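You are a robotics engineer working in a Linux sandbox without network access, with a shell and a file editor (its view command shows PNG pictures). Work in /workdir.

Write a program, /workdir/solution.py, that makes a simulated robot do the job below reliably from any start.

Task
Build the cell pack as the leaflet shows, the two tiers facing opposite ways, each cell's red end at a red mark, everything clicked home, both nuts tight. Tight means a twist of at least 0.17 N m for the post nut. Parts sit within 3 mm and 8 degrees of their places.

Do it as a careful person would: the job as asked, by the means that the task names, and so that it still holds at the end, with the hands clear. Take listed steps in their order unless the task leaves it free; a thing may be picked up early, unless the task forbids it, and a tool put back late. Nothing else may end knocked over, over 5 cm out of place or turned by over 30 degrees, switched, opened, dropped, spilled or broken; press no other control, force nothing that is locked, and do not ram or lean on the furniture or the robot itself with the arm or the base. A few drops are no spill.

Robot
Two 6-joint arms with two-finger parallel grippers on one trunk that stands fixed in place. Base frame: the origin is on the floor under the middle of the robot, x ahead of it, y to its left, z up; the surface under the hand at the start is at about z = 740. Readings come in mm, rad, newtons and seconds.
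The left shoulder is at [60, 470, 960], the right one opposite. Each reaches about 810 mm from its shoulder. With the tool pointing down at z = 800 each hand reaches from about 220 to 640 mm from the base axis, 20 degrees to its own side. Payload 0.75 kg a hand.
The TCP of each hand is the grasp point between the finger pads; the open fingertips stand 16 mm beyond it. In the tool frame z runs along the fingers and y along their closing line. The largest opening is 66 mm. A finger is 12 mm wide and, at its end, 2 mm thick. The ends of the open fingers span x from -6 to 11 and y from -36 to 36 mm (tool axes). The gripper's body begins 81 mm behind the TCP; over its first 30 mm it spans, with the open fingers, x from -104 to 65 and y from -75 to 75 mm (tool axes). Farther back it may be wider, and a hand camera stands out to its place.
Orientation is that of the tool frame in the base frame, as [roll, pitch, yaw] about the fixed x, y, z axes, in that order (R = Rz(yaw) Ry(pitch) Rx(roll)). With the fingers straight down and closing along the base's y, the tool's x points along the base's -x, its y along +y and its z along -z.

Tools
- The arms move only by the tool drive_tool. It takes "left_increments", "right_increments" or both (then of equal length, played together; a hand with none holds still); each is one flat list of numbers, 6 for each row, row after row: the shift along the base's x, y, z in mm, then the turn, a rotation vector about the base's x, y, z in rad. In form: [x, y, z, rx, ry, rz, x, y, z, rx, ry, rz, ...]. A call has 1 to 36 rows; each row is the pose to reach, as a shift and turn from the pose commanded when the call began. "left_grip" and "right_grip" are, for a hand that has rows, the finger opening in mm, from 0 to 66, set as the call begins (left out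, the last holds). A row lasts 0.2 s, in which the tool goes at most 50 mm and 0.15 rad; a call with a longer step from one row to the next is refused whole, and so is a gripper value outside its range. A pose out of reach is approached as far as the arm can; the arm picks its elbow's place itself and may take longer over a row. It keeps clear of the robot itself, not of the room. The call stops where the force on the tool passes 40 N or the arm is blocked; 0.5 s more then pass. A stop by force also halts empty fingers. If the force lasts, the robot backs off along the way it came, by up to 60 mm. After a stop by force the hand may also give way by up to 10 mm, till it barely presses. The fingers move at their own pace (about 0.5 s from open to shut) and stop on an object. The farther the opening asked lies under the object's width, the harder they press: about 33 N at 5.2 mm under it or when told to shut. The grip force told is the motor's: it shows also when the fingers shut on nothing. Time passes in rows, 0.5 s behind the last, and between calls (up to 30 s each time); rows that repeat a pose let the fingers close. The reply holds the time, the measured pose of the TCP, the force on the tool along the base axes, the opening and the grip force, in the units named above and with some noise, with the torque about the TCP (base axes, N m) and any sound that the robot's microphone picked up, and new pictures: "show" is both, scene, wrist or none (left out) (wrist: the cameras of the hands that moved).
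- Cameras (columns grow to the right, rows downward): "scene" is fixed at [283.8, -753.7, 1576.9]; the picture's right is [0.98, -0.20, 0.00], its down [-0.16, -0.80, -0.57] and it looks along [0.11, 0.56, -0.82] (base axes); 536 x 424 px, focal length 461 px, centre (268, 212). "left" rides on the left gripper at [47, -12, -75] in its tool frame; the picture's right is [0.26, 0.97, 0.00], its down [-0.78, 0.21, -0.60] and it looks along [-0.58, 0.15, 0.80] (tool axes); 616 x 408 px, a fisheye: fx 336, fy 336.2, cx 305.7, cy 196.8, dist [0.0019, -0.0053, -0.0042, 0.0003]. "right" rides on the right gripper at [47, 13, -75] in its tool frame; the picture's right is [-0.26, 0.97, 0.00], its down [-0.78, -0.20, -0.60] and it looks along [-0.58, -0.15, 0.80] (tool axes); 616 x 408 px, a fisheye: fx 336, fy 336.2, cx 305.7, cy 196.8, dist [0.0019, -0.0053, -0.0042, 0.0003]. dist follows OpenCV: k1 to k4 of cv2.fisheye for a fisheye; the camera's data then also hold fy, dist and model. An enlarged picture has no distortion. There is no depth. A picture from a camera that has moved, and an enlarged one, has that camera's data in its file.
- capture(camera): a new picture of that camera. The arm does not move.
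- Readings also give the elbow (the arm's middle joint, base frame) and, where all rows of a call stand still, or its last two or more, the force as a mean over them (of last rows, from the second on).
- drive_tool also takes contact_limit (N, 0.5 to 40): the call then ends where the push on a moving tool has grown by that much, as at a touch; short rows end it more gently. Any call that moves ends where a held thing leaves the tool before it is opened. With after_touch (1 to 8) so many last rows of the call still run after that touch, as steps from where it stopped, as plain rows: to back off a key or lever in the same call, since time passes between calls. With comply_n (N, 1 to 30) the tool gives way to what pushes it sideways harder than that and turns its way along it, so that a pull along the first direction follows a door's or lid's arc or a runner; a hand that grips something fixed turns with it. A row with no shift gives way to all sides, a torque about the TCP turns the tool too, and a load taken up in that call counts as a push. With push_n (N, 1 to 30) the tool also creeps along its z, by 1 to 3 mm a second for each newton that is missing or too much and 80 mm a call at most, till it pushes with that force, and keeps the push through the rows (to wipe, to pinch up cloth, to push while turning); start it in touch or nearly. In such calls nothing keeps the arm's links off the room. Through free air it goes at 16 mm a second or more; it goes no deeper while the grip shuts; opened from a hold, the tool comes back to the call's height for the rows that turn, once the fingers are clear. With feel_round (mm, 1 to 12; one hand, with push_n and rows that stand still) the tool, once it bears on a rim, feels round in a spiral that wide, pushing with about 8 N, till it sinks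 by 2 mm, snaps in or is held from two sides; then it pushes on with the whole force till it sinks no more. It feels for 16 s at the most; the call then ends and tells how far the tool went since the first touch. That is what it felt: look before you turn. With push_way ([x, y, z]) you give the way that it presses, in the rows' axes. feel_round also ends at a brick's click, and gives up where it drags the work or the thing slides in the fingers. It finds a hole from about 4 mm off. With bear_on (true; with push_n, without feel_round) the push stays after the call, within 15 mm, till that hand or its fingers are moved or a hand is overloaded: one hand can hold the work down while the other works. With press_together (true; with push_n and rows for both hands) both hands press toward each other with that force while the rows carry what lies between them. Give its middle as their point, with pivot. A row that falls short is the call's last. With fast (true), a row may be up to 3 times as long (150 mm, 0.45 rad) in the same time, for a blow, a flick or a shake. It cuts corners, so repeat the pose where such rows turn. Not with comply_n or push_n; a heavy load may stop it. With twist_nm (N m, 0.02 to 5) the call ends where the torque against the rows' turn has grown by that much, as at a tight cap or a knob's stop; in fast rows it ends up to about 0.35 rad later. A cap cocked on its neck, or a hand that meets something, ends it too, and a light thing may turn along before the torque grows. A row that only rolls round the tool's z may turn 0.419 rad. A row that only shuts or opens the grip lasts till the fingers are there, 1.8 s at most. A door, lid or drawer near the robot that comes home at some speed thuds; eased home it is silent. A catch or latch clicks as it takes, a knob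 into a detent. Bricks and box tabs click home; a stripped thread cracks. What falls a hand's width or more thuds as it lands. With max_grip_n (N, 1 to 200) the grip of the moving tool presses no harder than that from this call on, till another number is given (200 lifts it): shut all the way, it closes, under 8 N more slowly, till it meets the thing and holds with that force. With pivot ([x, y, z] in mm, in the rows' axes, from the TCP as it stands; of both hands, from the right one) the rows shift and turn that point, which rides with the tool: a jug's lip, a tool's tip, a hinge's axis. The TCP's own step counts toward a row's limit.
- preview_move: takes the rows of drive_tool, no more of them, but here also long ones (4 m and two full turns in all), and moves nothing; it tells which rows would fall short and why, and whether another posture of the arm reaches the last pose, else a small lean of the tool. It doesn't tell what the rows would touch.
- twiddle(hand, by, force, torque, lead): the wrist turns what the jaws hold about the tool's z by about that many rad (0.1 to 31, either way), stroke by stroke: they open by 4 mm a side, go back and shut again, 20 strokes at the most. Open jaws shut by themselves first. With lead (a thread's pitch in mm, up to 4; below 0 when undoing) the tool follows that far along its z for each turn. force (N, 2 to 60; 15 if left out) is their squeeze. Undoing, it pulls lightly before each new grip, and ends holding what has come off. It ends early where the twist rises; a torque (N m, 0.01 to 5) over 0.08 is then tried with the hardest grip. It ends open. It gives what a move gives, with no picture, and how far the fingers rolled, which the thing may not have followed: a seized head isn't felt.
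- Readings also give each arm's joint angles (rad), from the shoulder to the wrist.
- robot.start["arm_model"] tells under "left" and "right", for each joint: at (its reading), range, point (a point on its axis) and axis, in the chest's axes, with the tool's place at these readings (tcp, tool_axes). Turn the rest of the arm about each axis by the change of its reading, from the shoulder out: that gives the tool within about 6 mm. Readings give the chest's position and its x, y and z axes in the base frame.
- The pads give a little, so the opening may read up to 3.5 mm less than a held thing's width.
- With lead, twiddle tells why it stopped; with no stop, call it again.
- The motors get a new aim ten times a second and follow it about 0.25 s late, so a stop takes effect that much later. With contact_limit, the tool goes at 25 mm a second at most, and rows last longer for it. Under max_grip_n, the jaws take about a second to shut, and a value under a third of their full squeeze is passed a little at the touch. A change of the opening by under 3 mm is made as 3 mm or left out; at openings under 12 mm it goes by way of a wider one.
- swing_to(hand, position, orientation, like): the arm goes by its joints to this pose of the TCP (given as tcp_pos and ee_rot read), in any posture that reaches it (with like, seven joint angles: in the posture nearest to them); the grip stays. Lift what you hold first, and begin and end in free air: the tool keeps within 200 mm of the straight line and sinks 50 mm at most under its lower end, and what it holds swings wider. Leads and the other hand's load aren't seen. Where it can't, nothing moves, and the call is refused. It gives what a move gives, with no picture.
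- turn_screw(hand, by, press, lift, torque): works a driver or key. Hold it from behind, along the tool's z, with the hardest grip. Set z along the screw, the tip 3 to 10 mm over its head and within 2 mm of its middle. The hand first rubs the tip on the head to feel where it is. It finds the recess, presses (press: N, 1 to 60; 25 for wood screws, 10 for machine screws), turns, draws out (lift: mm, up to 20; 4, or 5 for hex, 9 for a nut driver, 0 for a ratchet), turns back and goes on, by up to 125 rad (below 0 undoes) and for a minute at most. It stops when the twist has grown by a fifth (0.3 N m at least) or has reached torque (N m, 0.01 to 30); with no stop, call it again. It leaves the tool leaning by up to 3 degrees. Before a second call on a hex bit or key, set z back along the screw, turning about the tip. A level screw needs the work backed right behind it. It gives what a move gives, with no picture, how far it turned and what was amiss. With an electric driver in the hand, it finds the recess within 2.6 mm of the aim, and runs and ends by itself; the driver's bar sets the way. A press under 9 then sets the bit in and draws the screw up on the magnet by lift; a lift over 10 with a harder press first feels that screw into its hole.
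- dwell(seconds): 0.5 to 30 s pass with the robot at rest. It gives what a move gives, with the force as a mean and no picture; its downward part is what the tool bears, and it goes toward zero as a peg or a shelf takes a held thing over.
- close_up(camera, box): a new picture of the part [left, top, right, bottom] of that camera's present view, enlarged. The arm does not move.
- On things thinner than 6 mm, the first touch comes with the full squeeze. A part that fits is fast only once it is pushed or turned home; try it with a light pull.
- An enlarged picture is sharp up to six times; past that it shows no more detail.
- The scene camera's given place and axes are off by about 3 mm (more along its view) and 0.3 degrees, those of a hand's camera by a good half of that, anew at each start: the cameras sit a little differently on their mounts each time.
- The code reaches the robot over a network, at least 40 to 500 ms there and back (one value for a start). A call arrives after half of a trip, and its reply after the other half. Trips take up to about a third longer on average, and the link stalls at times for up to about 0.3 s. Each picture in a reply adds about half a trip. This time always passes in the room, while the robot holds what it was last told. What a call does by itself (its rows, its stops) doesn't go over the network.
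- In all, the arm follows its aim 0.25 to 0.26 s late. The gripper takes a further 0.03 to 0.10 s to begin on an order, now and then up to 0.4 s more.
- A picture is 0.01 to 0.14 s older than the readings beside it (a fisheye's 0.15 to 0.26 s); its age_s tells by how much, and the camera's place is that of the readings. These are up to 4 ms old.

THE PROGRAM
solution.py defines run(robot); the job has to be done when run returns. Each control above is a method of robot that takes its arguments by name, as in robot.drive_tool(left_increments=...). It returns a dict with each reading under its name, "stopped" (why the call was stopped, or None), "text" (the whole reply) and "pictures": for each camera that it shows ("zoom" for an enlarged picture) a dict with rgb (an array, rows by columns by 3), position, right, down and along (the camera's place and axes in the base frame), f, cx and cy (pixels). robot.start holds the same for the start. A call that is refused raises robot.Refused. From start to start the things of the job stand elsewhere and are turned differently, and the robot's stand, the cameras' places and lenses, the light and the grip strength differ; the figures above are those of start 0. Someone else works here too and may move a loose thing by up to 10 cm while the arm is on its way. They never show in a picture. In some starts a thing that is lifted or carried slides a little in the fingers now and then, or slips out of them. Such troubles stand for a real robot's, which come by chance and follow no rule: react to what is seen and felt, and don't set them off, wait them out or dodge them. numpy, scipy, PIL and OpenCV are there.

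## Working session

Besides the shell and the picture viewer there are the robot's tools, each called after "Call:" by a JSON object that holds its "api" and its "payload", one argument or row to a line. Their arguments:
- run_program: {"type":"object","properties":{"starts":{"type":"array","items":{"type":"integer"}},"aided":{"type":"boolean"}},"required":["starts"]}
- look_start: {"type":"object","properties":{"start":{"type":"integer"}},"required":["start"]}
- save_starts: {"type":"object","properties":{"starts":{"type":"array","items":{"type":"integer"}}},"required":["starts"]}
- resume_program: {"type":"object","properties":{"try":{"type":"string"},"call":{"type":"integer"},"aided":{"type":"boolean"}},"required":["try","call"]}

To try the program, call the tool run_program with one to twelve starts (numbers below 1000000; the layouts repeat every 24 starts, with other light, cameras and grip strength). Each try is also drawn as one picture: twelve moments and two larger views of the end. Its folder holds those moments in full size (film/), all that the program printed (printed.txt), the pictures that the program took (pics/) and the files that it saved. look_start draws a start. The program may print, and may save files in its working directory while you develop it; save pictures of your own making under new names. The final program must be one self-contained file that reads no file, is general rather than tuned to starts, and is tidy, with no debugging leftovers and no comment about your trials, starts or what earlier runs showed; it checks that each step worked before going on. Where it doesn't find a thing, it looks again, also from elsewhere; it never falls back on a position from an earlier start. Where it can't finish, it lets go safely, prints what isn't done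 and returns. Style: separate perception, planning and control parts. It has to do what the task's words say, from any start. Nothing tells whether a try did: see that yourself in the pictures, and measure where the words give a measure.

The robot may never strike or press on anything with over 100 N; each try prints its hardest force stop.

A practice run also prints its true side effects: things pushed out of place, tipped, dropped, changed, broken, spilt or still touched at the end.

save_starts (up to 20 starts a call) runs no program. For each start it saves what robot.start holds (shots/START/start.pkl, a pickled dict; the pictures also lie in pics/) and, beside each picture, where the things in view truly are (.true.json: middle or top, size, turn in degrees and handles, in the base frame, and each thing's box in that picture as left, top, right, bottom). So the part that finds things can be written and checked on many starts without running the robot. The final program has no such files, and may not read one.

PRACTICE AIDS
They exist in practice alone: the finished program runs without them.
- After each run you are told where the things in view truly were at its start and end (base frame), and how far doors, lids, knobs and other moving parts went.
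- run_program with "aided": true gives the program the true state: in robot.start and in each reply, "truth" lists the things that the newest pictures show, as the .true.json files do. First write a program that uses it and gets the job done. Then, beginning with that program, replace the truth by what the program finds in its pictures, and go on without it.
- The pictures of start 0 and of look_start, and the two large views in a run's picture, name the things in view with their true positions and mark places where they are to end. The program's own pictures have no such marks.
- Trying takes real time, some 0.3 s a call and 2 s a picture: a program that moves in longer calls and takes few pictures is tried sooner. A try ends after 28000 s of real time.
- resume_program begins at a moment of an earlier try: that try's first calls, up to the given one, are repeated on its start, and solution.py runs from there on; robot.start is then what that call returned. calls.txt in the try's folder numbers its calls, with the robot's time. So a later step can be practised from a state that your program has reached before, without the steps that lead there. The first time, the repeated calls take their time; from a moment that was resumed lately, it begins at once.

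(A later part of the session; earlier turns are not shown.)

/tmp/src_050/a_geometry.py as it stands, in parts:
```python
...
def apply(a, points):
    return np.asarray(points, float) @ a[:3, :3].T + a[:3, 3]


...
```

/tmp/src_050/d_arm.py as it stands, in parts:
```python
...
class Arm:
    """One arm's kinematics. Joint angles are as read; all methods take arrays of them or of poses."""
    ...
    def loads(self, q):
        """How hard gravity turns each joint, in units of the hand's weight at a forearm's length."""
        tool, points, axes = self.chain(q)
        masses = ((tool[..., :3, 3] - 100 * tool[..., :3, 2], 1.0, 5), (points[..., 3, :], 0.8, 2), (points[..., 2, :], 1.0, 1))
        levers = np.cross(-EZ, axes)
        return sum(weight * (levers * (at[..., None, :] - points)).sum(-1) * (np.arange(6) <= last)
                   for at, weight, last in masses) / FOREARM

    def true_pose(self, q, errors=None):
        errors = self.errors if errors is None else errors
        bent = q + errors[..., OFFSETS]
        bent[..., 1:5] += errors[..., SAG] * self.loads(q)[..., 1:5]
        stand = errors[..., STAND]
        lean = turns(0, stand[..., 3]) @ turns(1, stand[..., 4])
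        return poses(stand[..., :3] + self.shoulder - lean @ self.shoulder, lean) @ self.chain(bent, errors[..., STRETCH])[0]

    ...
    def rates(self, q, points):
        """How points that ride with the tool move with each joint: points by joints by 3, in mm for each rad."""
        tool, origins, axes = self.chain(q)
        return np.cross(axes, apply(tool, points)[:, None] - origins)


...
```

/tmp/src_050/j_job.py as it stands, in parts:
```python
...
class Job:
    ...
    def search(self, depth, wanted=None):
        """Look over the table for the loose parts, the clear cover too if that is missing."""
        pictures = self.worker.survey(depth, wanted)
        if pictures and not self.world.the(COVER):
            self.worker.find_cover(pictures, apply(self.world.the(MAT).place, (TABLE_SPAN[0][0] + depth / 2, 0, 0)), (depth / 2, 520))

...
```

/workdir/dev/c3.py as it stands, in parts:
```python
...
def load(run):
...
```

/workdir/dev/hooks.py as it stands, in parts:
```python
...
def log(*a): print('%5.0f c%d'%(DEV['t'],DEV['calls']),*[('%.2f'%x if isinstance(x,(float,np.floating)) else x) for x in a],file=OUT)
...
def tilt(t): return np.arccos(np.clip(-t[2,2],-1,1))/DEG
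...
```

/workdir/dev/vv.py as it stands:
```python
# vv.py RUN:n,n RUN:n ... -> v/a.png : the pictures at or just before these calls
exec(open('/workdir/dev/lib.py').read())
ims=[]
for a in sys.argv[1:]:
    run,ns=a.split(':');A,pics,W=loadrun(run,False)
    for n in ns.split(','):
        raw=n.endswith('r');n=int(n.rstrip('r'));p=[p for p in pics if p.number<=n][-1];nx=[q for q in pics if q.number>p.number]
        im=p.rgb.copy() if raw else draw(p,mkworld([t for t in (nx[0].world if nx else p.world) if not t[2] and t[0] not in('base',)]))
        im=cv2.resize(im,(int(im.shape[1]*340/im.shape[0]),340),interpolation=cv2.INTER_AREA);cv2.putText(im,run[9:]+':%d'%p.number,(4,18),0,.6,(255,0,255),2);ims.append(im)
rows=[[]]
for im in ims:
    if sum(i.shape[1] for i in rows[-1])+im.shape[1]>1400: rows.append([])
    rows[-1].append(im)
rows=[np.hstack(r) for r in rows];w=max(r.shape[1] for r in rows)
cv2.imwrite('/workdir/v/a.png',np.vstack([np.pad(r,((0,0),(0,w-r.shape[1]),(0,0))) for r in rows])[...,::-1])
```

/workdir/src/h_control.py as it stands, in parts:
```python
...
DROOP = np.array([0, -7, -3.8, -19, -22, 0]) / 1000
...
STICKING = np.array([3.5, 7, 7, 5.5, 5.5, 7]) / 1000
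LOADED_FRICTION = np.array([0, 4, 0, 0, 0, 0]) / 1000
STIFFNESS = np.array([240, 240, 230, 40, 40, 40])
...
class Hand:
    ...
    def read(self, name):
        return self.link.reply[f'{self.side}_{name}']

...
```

```bash
cd /workdir; sed -n 120,200p src/d_arm.py; cat > dev/pf.py <<'E'
# pf.py NAME RUN... : per-step joint torques during presses
exec(open('/workdir/dev/lib.py').read())
import re
name=sys.argv[1];rows=[]
for a in sys.argv[2:]:
  for run in sorted(glob.glob(f'/workdir/runs/{a}*')):
    try: L=open(run+'/log.txt').read().split('\n');D=pickle.load(open(run+'/dev.pkl','rb'))
    except Exception as e: continue
    A={}
    for s,(e,g) in D['arms'].items(): A[s]=Arm(s,g);A[s].errors=e
    T={t[0]:t for t in D['trace']}
    for i,l in enumerate(L):
        if f'enter {name}' in l and '!!' not in l:
            nx=L[i+1:i+5];p=[x for x in nx if ' press ' in x]
            if not p: continue
            c0=int(l.split()[1][1:]);c1=int(p[0].split()[1][1:]);ok=any('heard' in x for x in nx);tilt=int(re.search(r'tilt(\d+)',p[0])[1])
            tr=[T[c] for c in range(c0-1,c1+1) if c in T];s=tr[0][1];arm=A[s];t0=arm.true_pose(tr[0][3]);pt=np.array([3.6,0,9.])
            out=[]
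            for c,_,aim,q,F,held,aims in tr[1:]:
                tau=(aim-q-DROOP*arm.loads(q))*STIFFNESS;J=arm.rates(q,[pt])[0]/1000;w=1/((STICKING+LOADED_FRICTION*arm.loads(q))*STIFFNESS)
                f=np.linalg.lstsq(J*w[:,None],tau*w,rcond=None)[0]
                d=apply(arm.true_pose(q),pt)-apply(t0,pt)
                out.append('%4.1f %4.1f(%3.0f%3.0f%3.0f)'%(d[0],-d[2],f[0],f[1],-f[2]))
            rows.append((tilt,run.split('/')[3][:3]+run.split('/')[3][9:].rjust(3),s[0],'ok ' if ok else 'NO ','|'.join(out)))
    del D
for r in sorted(rows): print(*r)
E
python3 dev/pf.py "green fuse" 050 051; python3 dev/pf.py "yellow fuse" 051
```

```text
            - np.arctan2(FOREARM * np.sin(bend), upper + FOREARM * np.cos(bend))
        m = turns(1, -(lift + bend + crook)) @ turns(2, -swivel) @ tools[..., :3, :3]
        return np.stack([swivel, lift, bend + crook, np.arctan2(m[..., 1, 2], m[..., 0, 2]),
                         np.arccos(np.clip(m[..., 2, 2], -1, 1)), np.arctan2(m[..., 2, 1], -m[..., 2, 0])], -1)

    def leaned(self, tools, most):
        """Poses that lean about the fingertips by what it takes to bring the wrist within its reach, but by no more than `most`."""
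        along, lever = tools[..., :3, 2], HAND_LENGTH + TIP[2]
        wrist = tools[..., :3, 3] - HAND_LENGTH * along - self.shoulder
        axis, lack = np.cross(along, unit(wrist)), np.linalg.norm(wrist, axis=-1, keepdims=True) - WRIST_REACH
        turn = unit(axis) * np.clip(lack / lever / (np.linalg.norm(axis, axis=-1, keepdims=True) + 1e-6), 0, most)
        turned = Rotation.from_rotvec(turn.reshape(-1, 3)).as_matrix().reshape(turn.shape + (3,)) @ tools[..., :3, :3]
        return poses(tools[..., :3, 3] + TIP[2] * (along - turned[..., 2]), turned)

    def joints(self, tools, rounds=3, lean=7 * DEG):
        """The joint angles to be read when the tool truly is at the given poses, or leans from them for lack of reach."""
        q = self.read_joints(tools)
        for _ in range(rounds):
            wanted = self.read_pose(q) @ np.linalg.inv(self.true_pose(q)) @ tools
            q = self.read_joints(self.leaned(wanted, lean) if lean else wanted)
        return q

    def slack(self, q):
        """The least distance of a joint from the end of its useful range."""
        return np.minimum(q - JOINT_LOW, JOINT_HIGH - q).min(-1)

    def rates(self, q, points):
        """How points that ride with the tool move with each joint: points by joints by 3, in mm for each rad."""
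        tool, origins, axes = self.chain(q)
        return np.cross(axes, apply(tool, points)[:, None] - origins)


class Calibration:
    """Estimates the arms' errors together with the places of the level parts that their cameras have seen."""

    def __init__(self, arms):
        self.arms, self.places, self.guesses, self.sightings = arms, [], [], []

    def add_place(self, guess):
        self.places.append(guess)
        self.guesses.append(guess)
        return len(self.places) - 1

    def add_sighting(self, arm, q, camera, fit, index):
        """A fit of the part at place `index`, or with neither q nor index of the arm's own fingertips."""
        floor = np.diag(np.square([0.05] * 3 + [0.05 * DEG] * 3 if q is None else [0.3] * 3 + [0.15 * DEG] * 3))
        weight = np.linalg.inv(np.linalg.inv(6 * fit.information + 1e-6 * np.eye(6)) + floor)
        self.sightings.append((arm, q, inv(camera) @ fit.place, weight, index))

    def solve(self, rounds=3):
        count = len(ERROR_SIZES)
        probes = np.vstack([np.zeros(count), np.diag(ERROR_SIZES) * 0.01])
        first = count * len(self.arms)
        sizes = np.r_[np.tile(ERROR_SIZES, len(self.arms)), np.tile([40, 40, 10 * DEG], len(self.places))]
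        for _ in range(rounds):
            state = np.concatenate([arm.errors for arm in self.arms]
                                   + [between(g, p)[[0, 1, 5]] for g, p in zip(self.guesses, self.places)])
            matrix, vector, misses = np.diag(1 / sizes ** 2), -state / sizes ** 2, []
            for arm, q, seen, weight, index in self.sightings:
                errors = arm.errors + probes
                found = arm.mount(errors) @ seen if q is None else arm.true_pose(q, errors) @ arm.mount(errors) @ seen
                turned = found[1:, :3, :3] @ found[0, :3, :3].T
                rate = np.zeros((6, len(sizes)))
                at = count * self.arms.index(arm)
                rate[:, at:at + count] = np.vstack([(found[1:, :3, 3] - found[0, :3, 3]).T,
                                                    turned[:, (2, 0, 1), (1, 2, 0)].T]) / (ERROR_SIZES * 0.01)
                if index is not None:
                    rate[(0, 1, 5), first + 3 * index + np.arange(3)] = -1
                miss = between(found[0], np.eye(4) if index is None else self.places[index])
                misses.append(miss @ weight @ miss)
                trusted = rate.T @ weight / (1 + misses[-1] / 15)
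                matrix += trusted @ rate
                vector += trusted @ miss
            step = np.linalg.solve(matrix, vector)
            for k, arm in enumerate(self.arms):
                arm.errors = arm.errors + step[count * k:count * (k + 1)]
            self.places = [nudge(p, np.r_[x, y, 0, 0, 0, yaw]) for p, (x, y, yaw) in zip(self.places, step[first:].reshape(-1, 3))]
        return misses
17 050 83 l NO  -1.0 -0.1( -4  3  0)|-1.6  0.7(  1 -1 19)|-3.2  3.3( -1  1 15)|-3.5  4.1(  1 -1  6)|-4.8  3.0(  3 -2  5)
42 051 99 l ok   0.2 -0.1(  3 -2 10)| 0.3 -0.1(  1 -1 14)|-0.9  3.5( -2  1 13)|-1.1  4.9( -0  0 -0)
44 051117 l ok   0.4  1.8( -0  1  9)| 0.5  2.0( -1  1 13)| 0.3  4.2( -3  2 13)|-0.1  6.3( -3  3 17)| 0.2  5.6(  0 -0  0)
45 050 84 r ok   0.3  0.9(  2  1  9)| 0.2  2.3(  0  0 12)| 0.4  2.4( -0 -0 17)|-1.3  6.1( -2 -1 16)|-1.8  6.5(  1  0  0)
46 050 90 l ok  -0.3  3.1(  2 -1 10)|-0.1  4.9( -1  1 10)|-0.2  7.5( -1  1 15)|-0.2  7.6(  0  0  0)
46 051103 r ok  -0.0  2.2(  2  1 11)|-0.1  2.8(  1 -0 14)|-0.3  6.0( -3 -2 14)|-0.7  7.8( -3 -2 19)|-0.8  7.3(  0  0  0)
46 051107 l NO  -2.2  0.9(  3 -2  9)|-2.4  1.1(  2 -1 16)|-3.3  2.7(  1 -0 18)|-4.4  5.1( -0  1 22)|-4.8  5.4(  0  0 -2)
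46 051116 l ok   1.2  0.7(  2 -2 10)| 0.6  2.7( -1  1 12)|-1.3  6.3( -1  1 15)|-1.5  6.2(  0 -0 -0)
47 051109 r NO  -0.5  1.0(  2  1 10)|-0.6  3.3(  0 -0 13)|-1.4  3.6(  0 -1 18)|-2.3  4.3( -1 -2 21)|-2.2  3.5(  0  0  0)
48 050 89 r ok  -0.6  0.7(  1  1  6)|-0.9  2.5( -1 -0 10)|-1.8  6.1( -2 -1 13)|-1.9  6.2(  0 -0  1)
49 050 77 l NO  -1.1  0.5(  2 -1  7)|-1.6  0.7(  1 -0 14)|-2.8  2.5(  1 -0 17)|-3.6  5.1( -0  1 19)|-3.2  4.6( -0 -0 -2)
49 051 96 r NO  -2.8  6.8( -1  0  3)|-10.5 18.5(  4  1  8)|-10.6 20.0( -1 -0 -1)
51 050 72 r ok  -2.0  1.8( -0  0  5)|-2.1  2.9( -2 -1 11)|-3.2  5.2( -1 -1 15)|-4.0  8.0( -2 -1 18)|-4.2  8.1( -1 -1  1)
51 050 78 r NO  -2.2  3.4( -1 -0  4)|-2.6  4.4( -1 -1 11)|-3.5  5.7( -1 -1 15)|-3.5  6.3( -2 -2 19)|-3.9  5.6(  0  0 -0)
53 050 73 l ok  -0.2  0.4( -1  1  5)|-0.2  0.7( -1  1 11)|-1.6  5.4( -3  2 12)|-1.4  5.1(  0 -0  1)
53 050 81 r ok  -0.2  2.4(  0 -0 10)| 0.1  3.6( -1 -1 12)| 0.1  4.4( -2 -1 15)| 0.3  7.7( -5 -2 14)| 0.7  7.9( -1 -0 -0)
54 051118 r NO  -0.3  3.3( -1 -1  8)|-0.2  4.1( -1 -1 12)|-0.6  4.9( -1 -1 16)|-1.2  6.3( -2 -1 19)|-1.1  6.1(  0  0 -1)
60 050 74 r ok   0.0  3.2( -0 -1 10)| 0.2  3.5( -1 -1 13)| 0.3  8.1( -4 -3 13)| 0.2  7.8(  0  0  0)
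66 051111 r ok   0.2  0.9(  1  1  7)| 0.1  3.9( -1 -1 10)| 0.5  6.2( -3 -1 13)| 0.1  5.9(  0  0 -0)
68 051100 l ok  -0.1  1.3(  1 -1  8)| 0.4  3.0( -1  1 11)| 0.8  6.7( -3  2 12)| 0.2  6.4(  1 -0  0)
69 050 87 r ok  -0.4  2.7(  0  0  5)|-0.5  6.7( -1 -1  9)|-0.6  6.5(  0  0  0)
70 051119 r ok   0.2  2.8(  1  1  7)| 0.4  5.2( -2 -1  9)| 0.7  7.6( -5 -3 12)| 0.6  7.3(  1  1 -0)
45 051103 l ok  -0.1  0.7(  2 -1 11)|-0.3  0.8(  2 -1 16)|-0.8  4.8( -1  1 15)|-0.6  4.7( -0 -0 -0)
45 051111 r NO   0.2  2.8(  0 -0  9)| 0.1  3.0(  0 -0 14)|-0.8  5.5( -1 -1 15)|-0.9  6.3( -1 -1 20)|-1.3  6.1(  1  0  0)
45 051117 l ok   0.0  2.0(  1 -0  9)|-0.3  3.9( -1  1 12)|-0.3  6.4( -2  2 15)|-0.3  6.0(  0 -0  0)
45 051118 r ok  -0.0  0.8(  2  1 10)|-0.1  1.7(  1  1 13)|-0.0  1.8(  0 -0 17)|-0.6  5.6( -3 -2 17)|-0.4  5.5( -0  0 -0)
46 051 99 r ok  -0.1  0.1(  1  0  8)|-0.3  0.6(  0 -0 14)|-0.2  1.9( -1 -1 16)|-0.2  4.7( -2 -2 17)|-0.1  5.1( -1 -0 -0)
46 051109 r ok  -0.3  0.8(  2  1 10)|-0.5  0.9(  2  1 15)|-1.7  4.7(  1  0 17)|-1.9  6.1(  0 -0 21)|-2.0  5.2(  0  0  0)
48 051 96 r ok   0.0 -0.1( -0 -0  9)| 0.1  0.8( -1 -1 11)|-0.1  4.6( -3 -2 14)|-0.2  4.6(  0  0 -0)
49 051100 l ok  -1.2  0.5(  0 -0  5)|-1.2  2.3( -1  1 11)|-1.1  5.6( -2  1 14)|-1.5  5.5(  0  0  0)
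55 051116 r ok   0.1  0.3( -0  1  3)|-0.3  3.7( -1 -1 10)|-0.6  6.2( -2 -1 14)|-0.9  6.1(  0 -0  1)
66 051107 r ok  -3.4  1.9( -1 -0  4)|-3.8  4.8( -0 -0 11)|-3.6  7.4( -4 -2 13)|-3.8  7.0(  0  0 -0)
68 051119 r ok  -0.1  0.4(  2  1  8)| 0.0  4.4( -2 -1  9)| 0.1  5.2(  0  0 -1)
```

```bash
cd /workdir; grep -n "checkpoint yellow" runs/051_start96/log.txt; awk '/checkpoint yellow/{f=1} f' runs/051_start96/log.txt | cut -c1-190 | head -75; python3 dev/vv.py 051_start96:1140,1151,1155,1173,1177,1182,1190,1200
```

```text
433: 2150 c1114 == checkpoint yellow fuse
 2150 c1114 == checkpoint yellow fuse
 2150 c1114 approach r gree(299 -63 748 y-137 e43) cost 4.19 tilts 20 8 w 28.80 40.80 to [ 418.24 -158.45  754.45]
 2158 c1118   measure green fuse 0.91 275 [-0.48  0.3   1.77  0.92  0.67  0.15]
 2158 c1118   seen [-0.27  0.56  1.72  0.9  -1.42  0.85] ok
 2166 c1121   grasp miss [ 0.07  0.1  -0.87  0.18 -0.16  0.09] gap 27.80 33.20
 2175 c1128   held 0.92 187 [ 0.38  0.06 -0.18  0.66 -0.47 -0.11]
 2180 c1130   sink 11.23 [-1.77 -1.52 -5.14] F [-5.5, -5.8, 10.7]
 2181 c1131   let go green fuse 27.80
 2183 c1132   released gree(407 -155 755 y-120 e59) in pack [ -73.27 -161.04    4.03 -109.72   30.55  110.77] gap 40.80
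 2186 c1134 approach r gree(407 -155 755 y-120 e59) cost 3.31 tilts 44 45 w 28.80 40.80 to green fuse
 2197 c1140   measure green fuse 0.97 288 [-0.21 -0.1  -0.22  1.    0.77  0.21]
 2197 c1140   seen [-1.49  0.28 -0.28  0.74 -0.78  0.33] ok
 2206 c1144   grasp miss [-0.53  0.24 -0.05 -0.19  0.09 -0.09] gap 27.80 33.20
 2220 c1151   held 0.88 194 [-2.31  0.07  2.42  0.11 -5.13  0.06]
 2222 c1152   pack True [ 0.5  -0.2   0.02  0.09 -0.2   0.04] [488.08   1.4  750.37]
 2225 c1155   held 0.81 173 [ 0.79  0.06 -0.62 -0.89  9.43 -0.47]
 2227 c1156   pack True [-0.17  0.39  0.01  0.07  0.07 -0.08] [487.92   1.78 750.38]
 2236 c1162   align 3.14 -> 0.31 in 6, above 10.2
 2237 c1163   sink 5.75 [-0.91 -0.62 -7.17] F [-5.3, -8.0, 0.2]
 2240 c1165   align 0.63 -> 0.25 in 2, above 2.6
 2242 c1166   sink 9.57 [ 0.43  0.14 -2.26] F [-7.5, -10.0, 8.6]
 2245 c1168   press 3 [2.02 1.51 5.05] from [0.55 0.56 5.31] tilt49 [ 5. 11. 11.]
 2253 c1169 STOPPED drive_tool stopped in row 2 (right hand): it sank and bears again, or is held from two sides; the commanded pose is now t
 2253 c1169   text ['the right tool went since the first touch: [2.5, -1.9, -11.7]']
 2254 c1170   !feel [  4.48   1.53 -11.74   0.93  -1.18  -0.03]
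 2256 c1173   held 0.24 35 [ 0.6  -0.12  2.61 -0.44  1.66  0.58]
 2256 c1173   enter green fuse [0. 0.] [5.31 5.38] aside 3.4 
 2263 c1176   press 11 [ -8.39  -2.79 -15.02] from [3.37 0.23 5.35] tilt49 [-3. -1.  9.]
 2264 c1178   held 0.07 9 [-2.17 -0.41 -0.31 -0.28 -0.05  0.25]
 2270 c1182   held 0.18 32 [ -2.24   0.35   2.87   0.32 -32.92  -0.72]
 2272 c1183   pack True [ 0.31 -0.19  0.06 -0.06 -0.06  0.1 ] [488.23   1.59 750.44]
 2276 c1186   held 0.18 48 [  4.36   1.47   2.83  -0.46 -24.74   0.42]
 2278 c1187   pack True [-0.28 -0.03  0.01 -0.01  0.15 -0.03] [487.95   1.56 750.45]
 2289 c1195   align 1.44 -> 0.50 in 8, above 11.7
 2291 c1196   sink 7.15 [-1.18 -1.57 -7.4 ] F [-3.6, -5.9, 2.4]
 2296 c1200   align 0.45 -> 0.34 in 4, above 5.1
 2298 c1201   sink 12.10 [ -1.9   -3.47 -15.23] F [-6.5, -11.9, 2.9]
 2301 c1204   held 0.36 51 [-1.62 -0.06 -0.13  0.06  0.94 -0.19]
 2301 c1204   enter green fuse [0. 0.] [2.57 2.59] aside 1.0 
 2306 c1208   held 0.16 38 [-2.06 -0.82 -0.35  0.13 -1.48 -1.29]
 2308 c1209   pack True [ 0.18 -0.04 -0.15  0.01 -0.14  0.03] [488.13   1.52 750.3 ]
 2311 c1212   held 0.11 41 [ 2.51  0.94  2.45 -0.15  1.24 -0.27]
 2315 c1214   unsteady 2
 2315 c1214   pack True [-0.3   0.06  0.15  0.01  0.16 -0.1 ] [487.84   1.58 750.45]
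 2320 c1217   align 1.42 -> 0.35 in 3, above 6.9
 2322 c1218   sink 13.86 [ -0.91  -2.53 -12.82] F [0.3, 1.5, 3.7]
 2325 c1221   held 0.09 7 [ 2.46  0.02  2.55 -0.01  0.07  0.02]
 2325 c1221   enter green fuse [0. 0.] [-1.83 -1.86] aside 0.4 
 2344 c1230   held 0.28 48 [-7.24  0.36  2.21 -0.19 -9.9   0.58]
 2348 c1231 FAILED something lies on the place for the green fuse
 2356 c1238   held 0.27 45 [ -5.91  -0.12   2.47   0.3  -10.36  -0.7 ]
 2356 c1238 FAILED the place for the green fuse is taken
 2366 c1245   held 0.12 38 [-2.64 -0.88 -0.37  0.16 -0.21 -0.82]
 2366 c1245 FAILED the place for the green fuse is taken
 2376 c1252   held 0.09 35 [-2.62  0.12 -0.4   0.47 -0.25 -0.78]
 2376 c1252 FAILED the place for the green fuse is taken
 2385 c1259   held 0.12 29 [ -5.12   0.07   2.58   0.95 -11.17  -1.96]
 2385 c1259 FAILED the place for the green fuse is taken
 2395 c1266   held 0.13 32 [ -5.12   0.13   2.6    0.99 -11.11  -2.02]
 2395 c1266 FAILED the place for the green fuse is taken
 2405 c1273   held 0.09 34 [-4.51  0.2   2.73  0.46 -0.33 -0.78]
 2405 c1273 FAILED the place for the green fuse is taken
 2415 c1280   held 0.09 34 [-4.52  0.15  2.73  0.45 -0.25 -0.76]
 2415 c1280 FAILED the place for the green fuse is taken
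 2424 c1287   held 0.08 33 [-4.52  0.08  2.74  0.45 -0.22 -0.74]
 2424 c1287 FAILED the place for the green fuse is taken
 2434 c1294   held 0.12 29 [ -5.13   0.11   2.59   0.93 -11.07  -1.91]
 2434 c1294 FAILED the place for the green fuse is taken
 2434 c1294 FAILED green fuse
```

View /workdir/v/a.png

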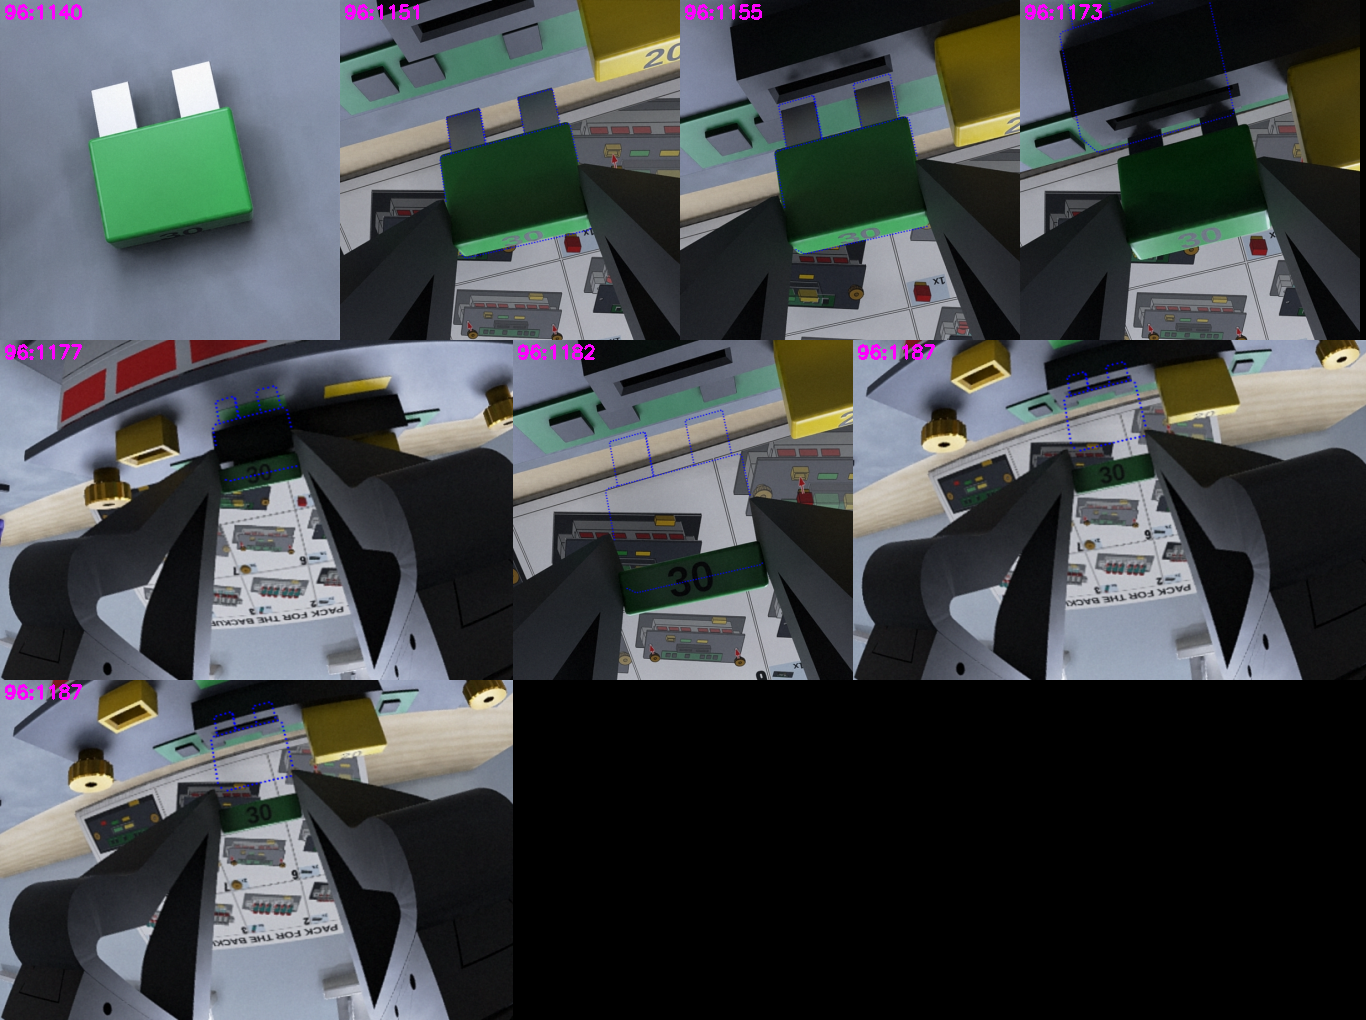

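```bash
cd /workdir; cat src/g_plan.py src/e_world.py
```

```text
# =====================================================================================
# Planning
# =====================================================================================

HOVER = 35.0
ROW_SHIFT, ROW_TURN = 40.0, 0.135


def leaning(yaw, tilt=0.0, towards=0.0):
    """The tool's orientation: turned about the vertical, then tilted to point towards a heading."""
    return rot(np.array([np.sin(towards), -np.cos(towards), 0]) * tilt) @ rot(EZ * yaw) @ DOWN


ORIENTATIONS = np.array([leaning(yaw * DEG, tilt * DEG, towards * DEG) for yaw in range(0, 360, 15)
                         for tilt in range(0, 51, 10) for towards in range(0, 360 if tilt else 1, 30)])


def angles_to(turn, others):
    """The angles between an orientation and others."""
    return np.arccos(np.clip((np.einsum('nij,ij->n', others[:, :3, :3], turn[:3, :3]) - 1) / 2, -1, 1))


def plan_view(arm, relief, target, wish, distance):
    """Joint angles that bring a point well into the camera's picture, with the tool turned about as wished."""
    camera, off_axis = arm.given_mount[:3, 3], 24 * DEG
    sight = unit(np.array([-np.sin(off_axis), -camera[1] / 150, np.cos(off_axis)]))
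    unlike = angles_to(wish, ORIENTATIONS) + 2 * np.arccos(np.clip(ORIENTATIONS[:, :, 2] @ wish[:, 2], -1, 1))
    for far in distance * np.array([1, 1.25, 1.6, 2]):
        tools = poses(target - ORIENTATIONS @ (camera + far * sight), ORIENTATIONS)
        reached = np.flatnonzero(arm.slack(arm.joints(tools, 1, 0)) > 0.08)
        best = reached[np.argsort(unlike[reached])[:150]]
        free = best[relief.room(tools[best], hand_cloud(WIDEST, WIDEST), Relief.TRAVEL) > 10]
        if len(free):
            return arm.joints(tools[free[0]])
    return None


def plan_transit(arm, relief, start, goal, gaps, load=None):
    """Joint angles from start to goal, raised on the way so that the hand and its load (points on the tool) pass over everything."""
    plain = np.linspace(start, goal, 41)
    tools = arm.true_pose(plain)
    clouds = list(hand_cloud(*gaps))
    if load is not None:
        clouds[0] = np.vstack([clouds[0], load])
    lack = np.maximum(-relief.room(tools, clouds, Relief.TRAVEL), 0)
    run = np.linalg.norm(np.diff(tools[:, :3, 3], axis=0), axis=1) + 100 * np.abs(np.diff(plain[:, 3:], axis=0)).max(1)
    run = np.r_[0, np.cumsum(run)]
    tools[:, 2, 3] += (lack - 0.5 * np.abs(run - run[:, None])).max(1)
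    raised = np.clip(plain + wrap(arm.joints(tools) - plain), JOINT_LOW, JOINT_HIGH)
    return np.vstack([start, raised, goal])


def row_efforts(arm, path):
    """How many rows each step of a path of joint angles needs at the greatest speed."""
    tools = arm.read_pose(path)
    steps = np.array([between(a, b) for a, b in zip(tools, tools[1:])])
    return np.maximum(np.linalg.norm(steps[:, :3], axis=1) / ROW_SHIFT, np.linalg.norm(steps[:, 3:], axis=1) / ROW_TURN)


def paced(arm, path, pace=1.0):
    """A path cut into rows, at a share of the greatest speed, starting and ending gently."""
    effort = np.r_[0, np.cumsum(row_efforts(arm, path) + 1e-6)]
    counts = np.arange(1, int(effort[-1] / pace / 0.93) + 4)
    speeds = np.minimum(1, np.minimum(0.4 * counts, 0.3 * counts[::-1] - 0.15))
    return np.stack([np.interp(np.cumsum(speeds) / speeds.sum() * effort[-1], effort, joint) for joint in path.T], 1)


LEANS = np.arange(-45, 46, 7.5) * DEG
GOOD_ENOUGH = 3.0
# The point before the pack round which parts are set down on their way.
FRONT = np.array([370, 0, MAT_Z])


def raised(places, height):
    return shift(z=height) @ places


@lru_cache(maxsize=None)
def grasps_of(kind):
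    """The ways to hold a part: the tool's poses in its frame, the widths between the fingers, and how poor each hold is."""
    grasps = []
    for grip in kind.grips:
        for flip, lean, spot, depth in product((0, np.pi), LEANS, grip.spots, grip.depths):
            turn, tip = rot(EY * lean) @ rot(EZ * flip) @ DOWN, np.array([spot, 0, 5 * abs(np.sin(lean)) - depth])
            grasps.append((grip.frame @ pose(tip - turn @ [grip.centre, 0, TIP[2]], turn), grip.width,
                           grip.flaw + 0.02 * abs(spot) + 0.15 * (grip.depths[0] - depth)))
    return [np.array(column) for column in zip(*grasps)]


def reach_costs(arm, tools, rise, lean=0.0):
    """How awkward each pose of the tool is for the arm and its camera; inf where the arm can't come down to it."""
    tilt = np.arccos(np.clip(-tools[:, 2, 2], -1, 1))
    costs, some = np.full(len(tools), np.inf), np.flatnonzero(tilt < 68 * DEG)
    low, high = arm.joints(tools[some], 1, lean), arm.joints(raised(tools[some], rise), 1, 2 * lean)
    slack = np.minimum(arm.slack(low), arm.slack(high)) - (np.abs(low - high).max(1) > 1)
    grazing = np.arccos(np.clip(tools[some, 2, :3] @ unit(arm.given_mount[:3, 3] - TIP), -1, 1))
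    costs[some] = np.where(slack > 0.03, tilt[some] ** 2 + 2 * ramp(slack, 0.35, 0) ** 2 + ramp(grazing, 45 * DEG, 90 * DEG), np.inf)
    return costs


class Stances:
    """For each grasp of a part at a pose, with one arm: its cost, the best twin of that pose, the fingers' opening and the lift needed.

    The fingers open by one of `spreads` (mm, cost) beyond the part's width; the part may stay up to `give` above the pose.
    Turns of the tool that are like one of the `shunned` poses cost more.
    """

    PICKING, PUTTING = ((12, 0.0), (6, 0.8), (3.5, 2.5)), ((3.5, 0.0),)

    def __init__(self, arm, relief, kind, place, spreads, give=0.0, rise=HOVER, wanted=True, shunned=()):
        grasps, widths, _ = grasps_of(kind)
        twins = place @ kind.twins
        twin, grasp = np.nonzero(np.broadcast_to(wanted, (len(twins), len(grasps))))
        tools = twins[twin] @ grasps[grasp]
        reach = reach_costs(arm, tools, rise, 2 * DEG * (kind is NUT and spreads is self.PUTTING)) + 3 * tools[:, 2, 1] ** 2
        reach += sum(2 * ramp(angles_to(tool, tools), 25 * DEG, 10 * DEG) for tool in shunned)
        table = np.full((len(spreads), len(twins), len(grasps), 2), np.inf)
        for width, (k, (spread, penalty)) in product(set(widths), enumerate(spreads)):
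            some = np.flatnonzero(np.isfinite(reach) & (widths[grasp] == width))
            clouds = hand_cloud(width, width + spread)
            lift = np.maximum(-relief.room(tools[some], clouds, Relief.TIGHT), 0)
            some, lift = some[lift <= give], lift[lift <= give]
            cramped = np.clip(-relief.room(tools[some], clouds, Relief.AMPLE) - lift, 0, 10)
            table[k, twin[some], grasp[some]] = np.stack([reach[some] + penalty + 0.15 * cramped + 0.15 * lift, lift], 1)
        spread, twin = np.divmod(table[..., 0].reshape(-1, len(grasps)).argmin(0), len(twins))
        self.arm, self.kind, self.twins, self.openings = arm, kind, kind.twins[twin], widths + np.array(spreads)[spread, 0]
        self.costs, self.lifts = table[spread, twin, np.arange(len(grasps))].T
        self.place = place


class Transfer:
    """The best way for one arm to take a part from one stance to another."""

    def __init__(self, pick, put):
        grasps, widths, flaws = grasps_of(pick.kind)
        costs = pick.costs + put.costs + flaws
        k = costs.argmin()
        self.arm, self.cost, self.number, self.grasp, self.width = pick.arm, costs[k], k, grasps[k], widths[k]
        self.pick_twin, self.opening, self.goal, self.put_twin = pick.twins[k], pick.openings[k], put.place, put.twins[k]
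        self.pick, self.seat = pick, None


def cheapest(plans):
    return min((plan for plan in plans if plan is not None and np.isfinite(plan.cost)), key=lambda plan: plan.cost, default=None)


def pick_stances(arms, relief, thing):
    return [Stances(arm, relief, thing.kind, thing.place, Stances.PICKING, thing.shallowness, shunned=thing.setbacks) for arm in arms]


def seat_stances(arms, relief, seat, pack):
    """The stances in a seat. The more upright the hand, the surer its aim: a nut it has to hold from straight above, the cover nearly so."""
    tilts = np.arccos(np.clip(-grasps_of(seat.kind)[0][:, 2, 2], -1, 1))
    wanted = tilts < {NUT: 2, COVER: 46}.get(seat.kind, 180) * DEG
    stances = [Stances(arm, relief, seat.kind, pack @ seat.home, Stances.PUTTING, seat.give + 1.0, seat.entry + 25, wanted) for arm in arms]
    least = min(tilts[np.isfinite(stance.costs)].min(initial=np.pi) for stance in stances)
    needless = (tilts > max(least, 15 * DEG) + DEG) & (seat.kind is COVER)
    for stance in stances:
        stance.costs = np.where(needless, np.inf, stance.costs + (seat.kind is not CELL) * tilts ** 2)
    return stances


def free_places(relief, kind, rests, near, count):
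    """Poses in which a part can rest on level ground with room round it, at a number of spots near a point."""
    spots = corners(np.arange(282, 583, 12), np.arange(-600, 601, 12), [0])
    spots[:, 2] = relief.height(spots)
    spots = spots[np.isin(spots[:, 2].round(), (MAT_Z, TABLE_Z))]
    spots, places = spots[np.argsort(np.linalg.norm(spots[:, :2] - near[:2], axis=1))], []
    for rest in rests:
        turned = poses(np.zeros(3), turns(2, np.arange(0, 1 if kind is NUT and abs(rest[2, 2]) > 0.9 else 360, 30) * DEG))
        feet = thinned(apply(rest, kind.skin) * [1, 1, 0], 10) @ turned[:, :3, :3].transpose(0, 2, 1)
        fits = np.stack([(relief.height(spots[:, None] + foot, 18).max(1) < spots[:, 2] + 0.5)
                         & (relief.height(spots[:, None] + 0.6 * foot, -8).min(1) > spots[:, 2] - 0.5) for foot in feet], 1)
        for _ in range(count):
            left = np.flatnonzero(fits.any(1))
            if len(left):
                k = left[fits[left[:8]].sum(1).argmax()]
                places += list(shift(*spots[k]) @ turned[fits[k]] @ rest)
                fits[np.linalg.norm(spots - spots[k], axis=1) < 55] = False
    return places


def transfer_to(picks, relief, place):
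    return cheapest(Transfer(pick, Stances(pick.arm, relief, pick.kind, place, Stances.PICKING[:1], 1.0, wanted=np.isfinite(pick.costs)))
                    for pick in picks if np.isfinite(pick.costs).any())


def plan_stopover(picks, puts, relief, kind, direct):
    """The first of two transfers that take a part to its seat by way of a free place; unless `direct`, one that stands it up more."""
    plans, askew = [], 10 * np.arccos(np.clip(-grasps_of(kind)[0][:, 2, 2], -1, 1))
    rests = [rest for rest in kind.rests if kind is not NUT or rest[2, 2] > (0.9 if direct else -0.5)]
    for place in free_places(relief, kind, rests, FRONT, 7 if direct else 3):
        first = transfer_to(picks, relief, place)
        if first:
            onward = [(put.arm, put.costs if direct else askew) for put in puts]
            first.cost += min((Stances(arm, relief, kind, place, Stances.PICKING[:1], 1.0, wanted=np.isfinite(costs)).costs + costs).min()
                              for arm, costs in onward)
            plans.append(first)
    return cheapest(plans)


def plan_removal(picks, relief, thing, rests, near):
    """A transfer of a part to a free place near a point, where it lies in one of some of its rests."""
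    plans = []
    for place in free_places(relief, thing.kind, rests, near, 5):
        plan = transfer_to(picks, relief, place)
        if plan:
            step = between(thing.place @ plan.pick_twin, place @ plan.put_twin)
            plan.cost += np.linalg.norm(step[:3]) / 300 + 0.3 * np.linalg.norm(step[3:])
            plans.append(plan)
    return cheapest(plans)


def swept_by_base(start, goal, margin):
    """The room that the base takes on its way to a goal, with a margin there."""
    plate = corners(*PLATE_SPAN, (-40, 40))
    return Solid(np.vstack([apply(start, plate - 3 * np.sign(plate)), apply(goal, plate + margin * np.sign(plate) * [1, 1, 0])]), GROUND)


def plan_workplace(arms, world):
    """Where to slide the base so that each post is well within reach of an upright hand, and what is in the way of that."""
    base, mat, deck = (world.the(kind) for kind in (BASE, MAT, DECK))
    fixed = np.vstack([apply(mat.place, skin(MAT.shape[2:], 4.0)), apply(deck.place @ shift(y=8), DECK.skin)])
    movable = [(thing, apply(thing.place, thing.kind.skin)) for thing in world.things if thing not in (base, mat, deck)]
    choices = []
    for x, y in product(np.arange(430, 531, 2.5), range(-72, 73, 6)):
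        goal = flat(x, y, MAT_Z, heading(mat.place[:, 0]))
        tools = [pose(apply(goal, (0, arm.sign * POST_Y, POST_TOP + 15)), DOWN) for arm in arms]
        slack = min(arm.joints(tool, 1, 0)[2] - JOINT_LOW[2] for arm, tool in zip(arms, tools))
        spare = swept_by_base(base.place, goal, 0).distance(fixed).min() if slack > -0.2 else 0
        if spare > 0:
            narrow, wide = swept_by_base(base.place, goal, 10), swept_by_base(base.place, goal, 20)
            in_way = [thing for thing, points in movable if (narrow if thing.kind is HOLDER else wide).distance(points).min() < 2]
            choices.append((len(in_way) + 40 * max(0.45 - slack, 0) ** 2 + 0.5 * ramp(spare, 5, 0) + abs(y) / 50, goal, in_way))
    return min(choices, key=lambda choice: choice[0])[1:] if choices else (None, [])


def over_nut(nut, yaw):
    """The tool's pose for turning a nut on its post."""
    return flat(*nut.place[:3, 3], yaw) @ pose((-1.2, 0, 5.5 + TIP[2]), rot(EX * np.pi))


def fingertip_poses(spot, yaws):
    """The tool's poses that have the fingertips' lowest corner at a spot, closing along its y turned by one of some yaws."""
    tools = []
    for yaw, lean in product(yaws, LEANS):
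        turn = rot(EZ * yaw) @ rot(EY * lean) @ DOWN
        corner = TIP + 5 * EX * np.sign(-turn[2, 0]) * (abs(lean) > 0.01)
        tools.append(spot @ pose(-turn @ corner, turn))
    return np.array(tools)


def plan_push(arm, relief, top, gap, yaws, now):
    """The tool's pose in which the fingertips best press on the spot `top`."""
    tools = fingertip_poses(top, yaws)
    costs = np.array([2 * (1 + tool[2, 2]) + 0.1 * np.linalg.norm(between(now, tool)[3:]) for tool in tools])
    free = relief.room(raised(tools, 1), hand_cloud(gap, gap)[1:], Relief.TIGHT[1:]) >= 0
    costs += np.where(free, reach_costs(arm, tools, 25), np.inf)
    return tools[costs.argmin()] if np.isfinite(costs.min()) else None


def clearing_shifts(arms, relief, thing):
    """Shifts over free ground, at most one step down, that give the fingers more room round a cramped or leaning part; the best first."""
    def cost(step):
        spot = thing.middle + step
        place = shift(*spot[:2], relief.height(spot, -5)) @ lying
        stances = [Stances(arm, relief, thing.kind, place, ((22, 0.0), (16, 0.7), (10, 2.0)), 1.0) for arm in arms]
        fall = max(points[:, 2].min() - relief.height(spot, -5), 0)
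        return min((stance.costs + grasps_of(thing.kind)[2]).min() for stance in stances) + np.linalg.norm(step) / 80 + fall / 5

    axis = np.abs(thing.place[2, :3]).argmax()
    up = thing.place[:3, axis] * np.sign(thing.place[2, axis])
    lying = thing.kind.resting(spin(unit(np.cross(up, EZ)) * np.arccos(min(up[2], 1))) @ thing.place)
    lying = shift(*-apply(lying, thing.kind.shape[0].middle)[:2]) @ lying
    points = thing.middle + (apply(thing.place, thing.kind.skin) - thing.middle) * [0.9, 0.9, 1]
    ceiling, shares = np.maximum(points[:, 2] + 2, relief.height(points)), np.linspace(0, 1, 20)[:, None, None]
    steps = [rot(EZ * towards * DEG) @ EX * length for length in (14, 22, 32, 48, 70, 100, 140) for towards in range(0, 360, 15)]
    steps = [step for step in steps if (relief.height(points + shares * step) <= ceiling).all()
             and relief.height(thing.middle + step, -15) > points[:, 2].min() - 13]
    costs, worst = np.array([cost(step) for step in steps]), cost(np.zeros(3)) - 0.7 if up[2] > 0.95 else np.inf
    return [steps[k] for k in np.argsort(costs) if costs[k] < worst]


class Shove:
    """How an arm shoves a small part by a `step`: with the fingertips a `gap` apart, from the pose `tool` just behind the part.

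    They span a share `spread` of the part's width, and reach a `depth` below the top of its rear.
    """

    ROOM = (2, 1), (3, 1), (11, 4)

    def __init__(self, arm, relief, thing, step, spread, depth):
        way = flat(*thing.middle, heading(step))
        body = apply(inv(way) @ thing.place, skin(thing.kind.shape[:1], 2.0))
        rear = body[body[:, 0] < body[:, 0].min() + 7]
        self.arm, self.step, self.gap = arm, step + 3 * unit(step), float(max(round(spread * np.ptp(body[:, 1])), 3))
        clouds, part = hand_cloud(self.gap, self.gap), Relief([(thing.kind.shape, thing.place)])
        tools = fingertip_poses(way @ shift(rear[:, 0].min(), 0, rear[:, 2].max() - depth), (0, np.pi))
        for _ in range(15):
            tools[part.room(tools, clouds, self.ROOM) < 0, :3, 3] -= 2 * unit(step)
        costs = reach_costs(arm, tools, HOVER) + reach_costs(arm, shift(*self.step) @ tools, HOVER)
        for share in np.linspace(0, 1, 12):
            costs[relief.room(shift(*share * self.step) @ tools, clouds, self.ROOM) < 0] = np.inf
        self.cost, self.tool = costs.min(), tools[costs.argmin()]


def plan_shove(arms, relief, thing):
    """The shove that best frees a cramped or leaning part; None if none is of use."""
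    plans = (cheapest(Shove(arm, relief, thing, step, *manner) for arm in arms)
             for manner, step in product(((0.3, 6), (0, 6), (0, 3)), clearing_shifts(arms, relief, thing)))
    return next(filter(None, plans), None)


# =====================================================================================
# What is known of the room
# =====================================================================================

class Thing:
    """A part and its pose. It has a `seat` once it is in the pack, and a `landmark` while it serves the calibration.

    `evidence` is how well it has been seen, `failures` how often the work on it has gone wrong, and `eluded` whether a grip missed it.
    `setbacks` are the tool's poses from which it could not be seen or had.
    """

    def __init__(self, kind, place):
        self.kind, self.place = kind, place
        self.landmark, self.seat, self.held, self.clicked = None, None, False, False
        self.evidence, self.failures, self.eluded, self.setbacks = 0.0, 0, False, []

    @property
    def loose(self):
        return not (self.seat or self.held)

    @property
    def shallowness(self):
        """By how much a grip on it may fall short of its depth: the more, the more often it could not be had."""
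        return 1.0 + np.clip(self.failures - 1, 0, 3)

    @property
    def middle(self):
        return apply(self.place, self.kind.shape[0].middle)


class Relief:
    """The heights of the room's surfaces on a grid of 1 mm."""

    CORNER, SIZE = np.array([140, -800]), np.array([630, 1600])
    # For the fingertips, the shanks and the hand's body: the least room beside and under them, and what is ample.
    TIGHT, AMPLE, TRAVEL = ((1, 0.2), (3, 1), (11, 4)), ((4, 0.2), (7, 5), (20, 12)), ((14, 14), (16, 14), (24, 14))

    def __init__(self, bodies):
        self.layers = {0: np.zeros(self.SIZE, np.float32)}
        for solids, place in bodies:
            for solid in solids:
                self.add(solid, place)

    def add(self, solid, place):
        outline = apply(place, solid.points)[:, :2] - self.CORNER
        low, high = (np.clip(v, 0, self.SIZE).astype(int) for v in (np.ceil(outline.min(0)), outline.max(0) + 1))
        xs, ys = (np.arange(low[k], high[k], dtype=np.float32) + self.CORNER[k] - np.float32(place[k, 3]) for k in (0, 1))
        top, bottom = np.float32(np.inf), np.float32(-np.inf)
        for (a, b, c), d in zip(solid.planes[:, :3] @ place[:3, :3].T, solid.planes[:, 3]):
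            level = np.add.outer(np.float32(a) * xs + np.float32(d), np.float32(b) * ys) / np.float32(-c if abs(c) > 1e-5 else -1e-5)
            top, bottom = (top, np.maximum(bottom, level)) if c < -1e-5 else (np.minimum(top, level), bottom)
        window = self.layers[0][low[0]:high[0], low[1]:high[1]]
        np.maximum(window, np.where(top >= bottom, top + np.float32(place[2, 3]), 0), out=window)

    def height(self, points, radius=0):
        """The highest surface within a radius of each point, or with a radius below 0 the lowest."""
        if radius not in self.layers:
            spread = cv2.dilate if radius > 0 else cv2.erode
            self.layers[radius] = spread(self.layers[0], np.ones((2 * abs(radius) + 1,) * 2, np.uint8))
        rows, columns = (np.clip(points[..., k] - (self.CORNER[k] - 0.5), 0, self.SIZE[k] - 1).astype(np.intp) for k in (0, 1))
        return self.layers[radius][rows, columns]

    def room(self, tools, clouds, margins):
        """For each pose of the tool, by how much the clouds of points on it could sink before one lacks its margins."""
        least = np.full(len(tools), np.inf)
        for cloud, (beside, under) in zip(clouds, margins):
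            for k in range(0, len(tools), 200):
                some = tools[k:k + 200].astype(np.float32)
                points = cloud.astype(np.float32) @ some[:, :3, :3].transpose(0, 2, 1) + some[:, None, :3, 3]
                least[k:k + 200] = np.minimum(least[k:k + 200], (points[..., 2] - self.height(points, beside)).min(1) - under)
        return least


class World:
    def __init__(self):
        self.things, self.tops = [], (None, None)
        self.unseen = [([box((150, 770), (-800, 800), (TABLE_Z, 822), GROUND)], np.eye(4))]

    def add(self, kind, place):
        self.things.append(Thing(kind, place))
        return self.things[-1]

    def all(self, kind):
        return [thing for thing in self.things if thing.kind is kind]

    def the(self, kind):
        return next(iter(self.all(kind)), None)

    def loose(self, kind):
        return [thing for thing in self.all(kind) if thing.loose]

    def complete(self):
        return all(len(self.all(kind)) >= count for kind, count in STOCK.items())

    def pack(self):
        """The base and all that has been put into it, from the bottom up."""
        return [self.the(BASE)] + sorted((thing for thing in self.things if thing.seat), key=lambda thing: LEAFLET.index(thing.seat))

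    def pack_shape(self):
        return BASE.shape + [solid for thing in self.pack()[1:] if thing.kind is not COVER for solid in thing.seat.shape]

    def seated_in(self, seat):
        return next((thing for thing in self.things if thing.seat is seat), None)

    def used_up(self, kind):
        return all(self.seated_in(seat) for seat in LEAFLET if seat.kind is kind)

    def seat_fallen(self):
        """Count a loose part that has fallen into an empty seat as put there, unless it has been found astray before."""
        for seat in LEAFLET:
            home = self.the(BASE).place @ seat.home
            for thing, twin in product(self.loose(seat.kind), seat.kind.twins):
                off = apply(thing.place @ twin, seat.guides) - apply(home, seat.guides)
                inside = np.abs(off[:, :2]).max() < 3 and -4 < off[:, 2].min() and off[:, 2].max() < seat.entry - seat.bite
                if inside and thing.place[2, 2] > 0.8 and not thing.failures and not self.seated_in(seat):
                    thing.seat, thing.place = seat, home

    def on_pack(self, thing):
        x, y, _ = apply(inv(self.the(BASE).place), thing.middle)
        return abs(x) < PLATE_SPAN[0][1] + 8 and abs(y) < PLATE_SPAN[1][1] + 8

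    def platforms(self):
        """The relief of the large parts, on which small ones may lie."""
        bodies = [(thing.kind.shape, thing.place) for thing in self.things if thing.seat or (thing.kind in LARGE and not thing.held)]
        key = [place.round(1).tobytes() for _, place in bodies]
        if key != self.tops[0]:
            self.tops = key, Relief(bodies)
        return self.tops[1]

    def move_pack(self, place):
        for thing in self.pack():
            thing.place = place @ thing.seat.home if thing.seat else place

    def bodies(self, without=()):
        return [(thing.kind.shape, thing.place) for thing in self.things if thing not in without]

    def relief(self, without=(), reserved=()):
        return Relief(self.bodies(without) + self.unseen + list(reserved) + [(STAND_SHAPE, np.eye(4))]
                      + [(SURROUNDINGS, mat.place) for mat in self.all(MAT)])
```

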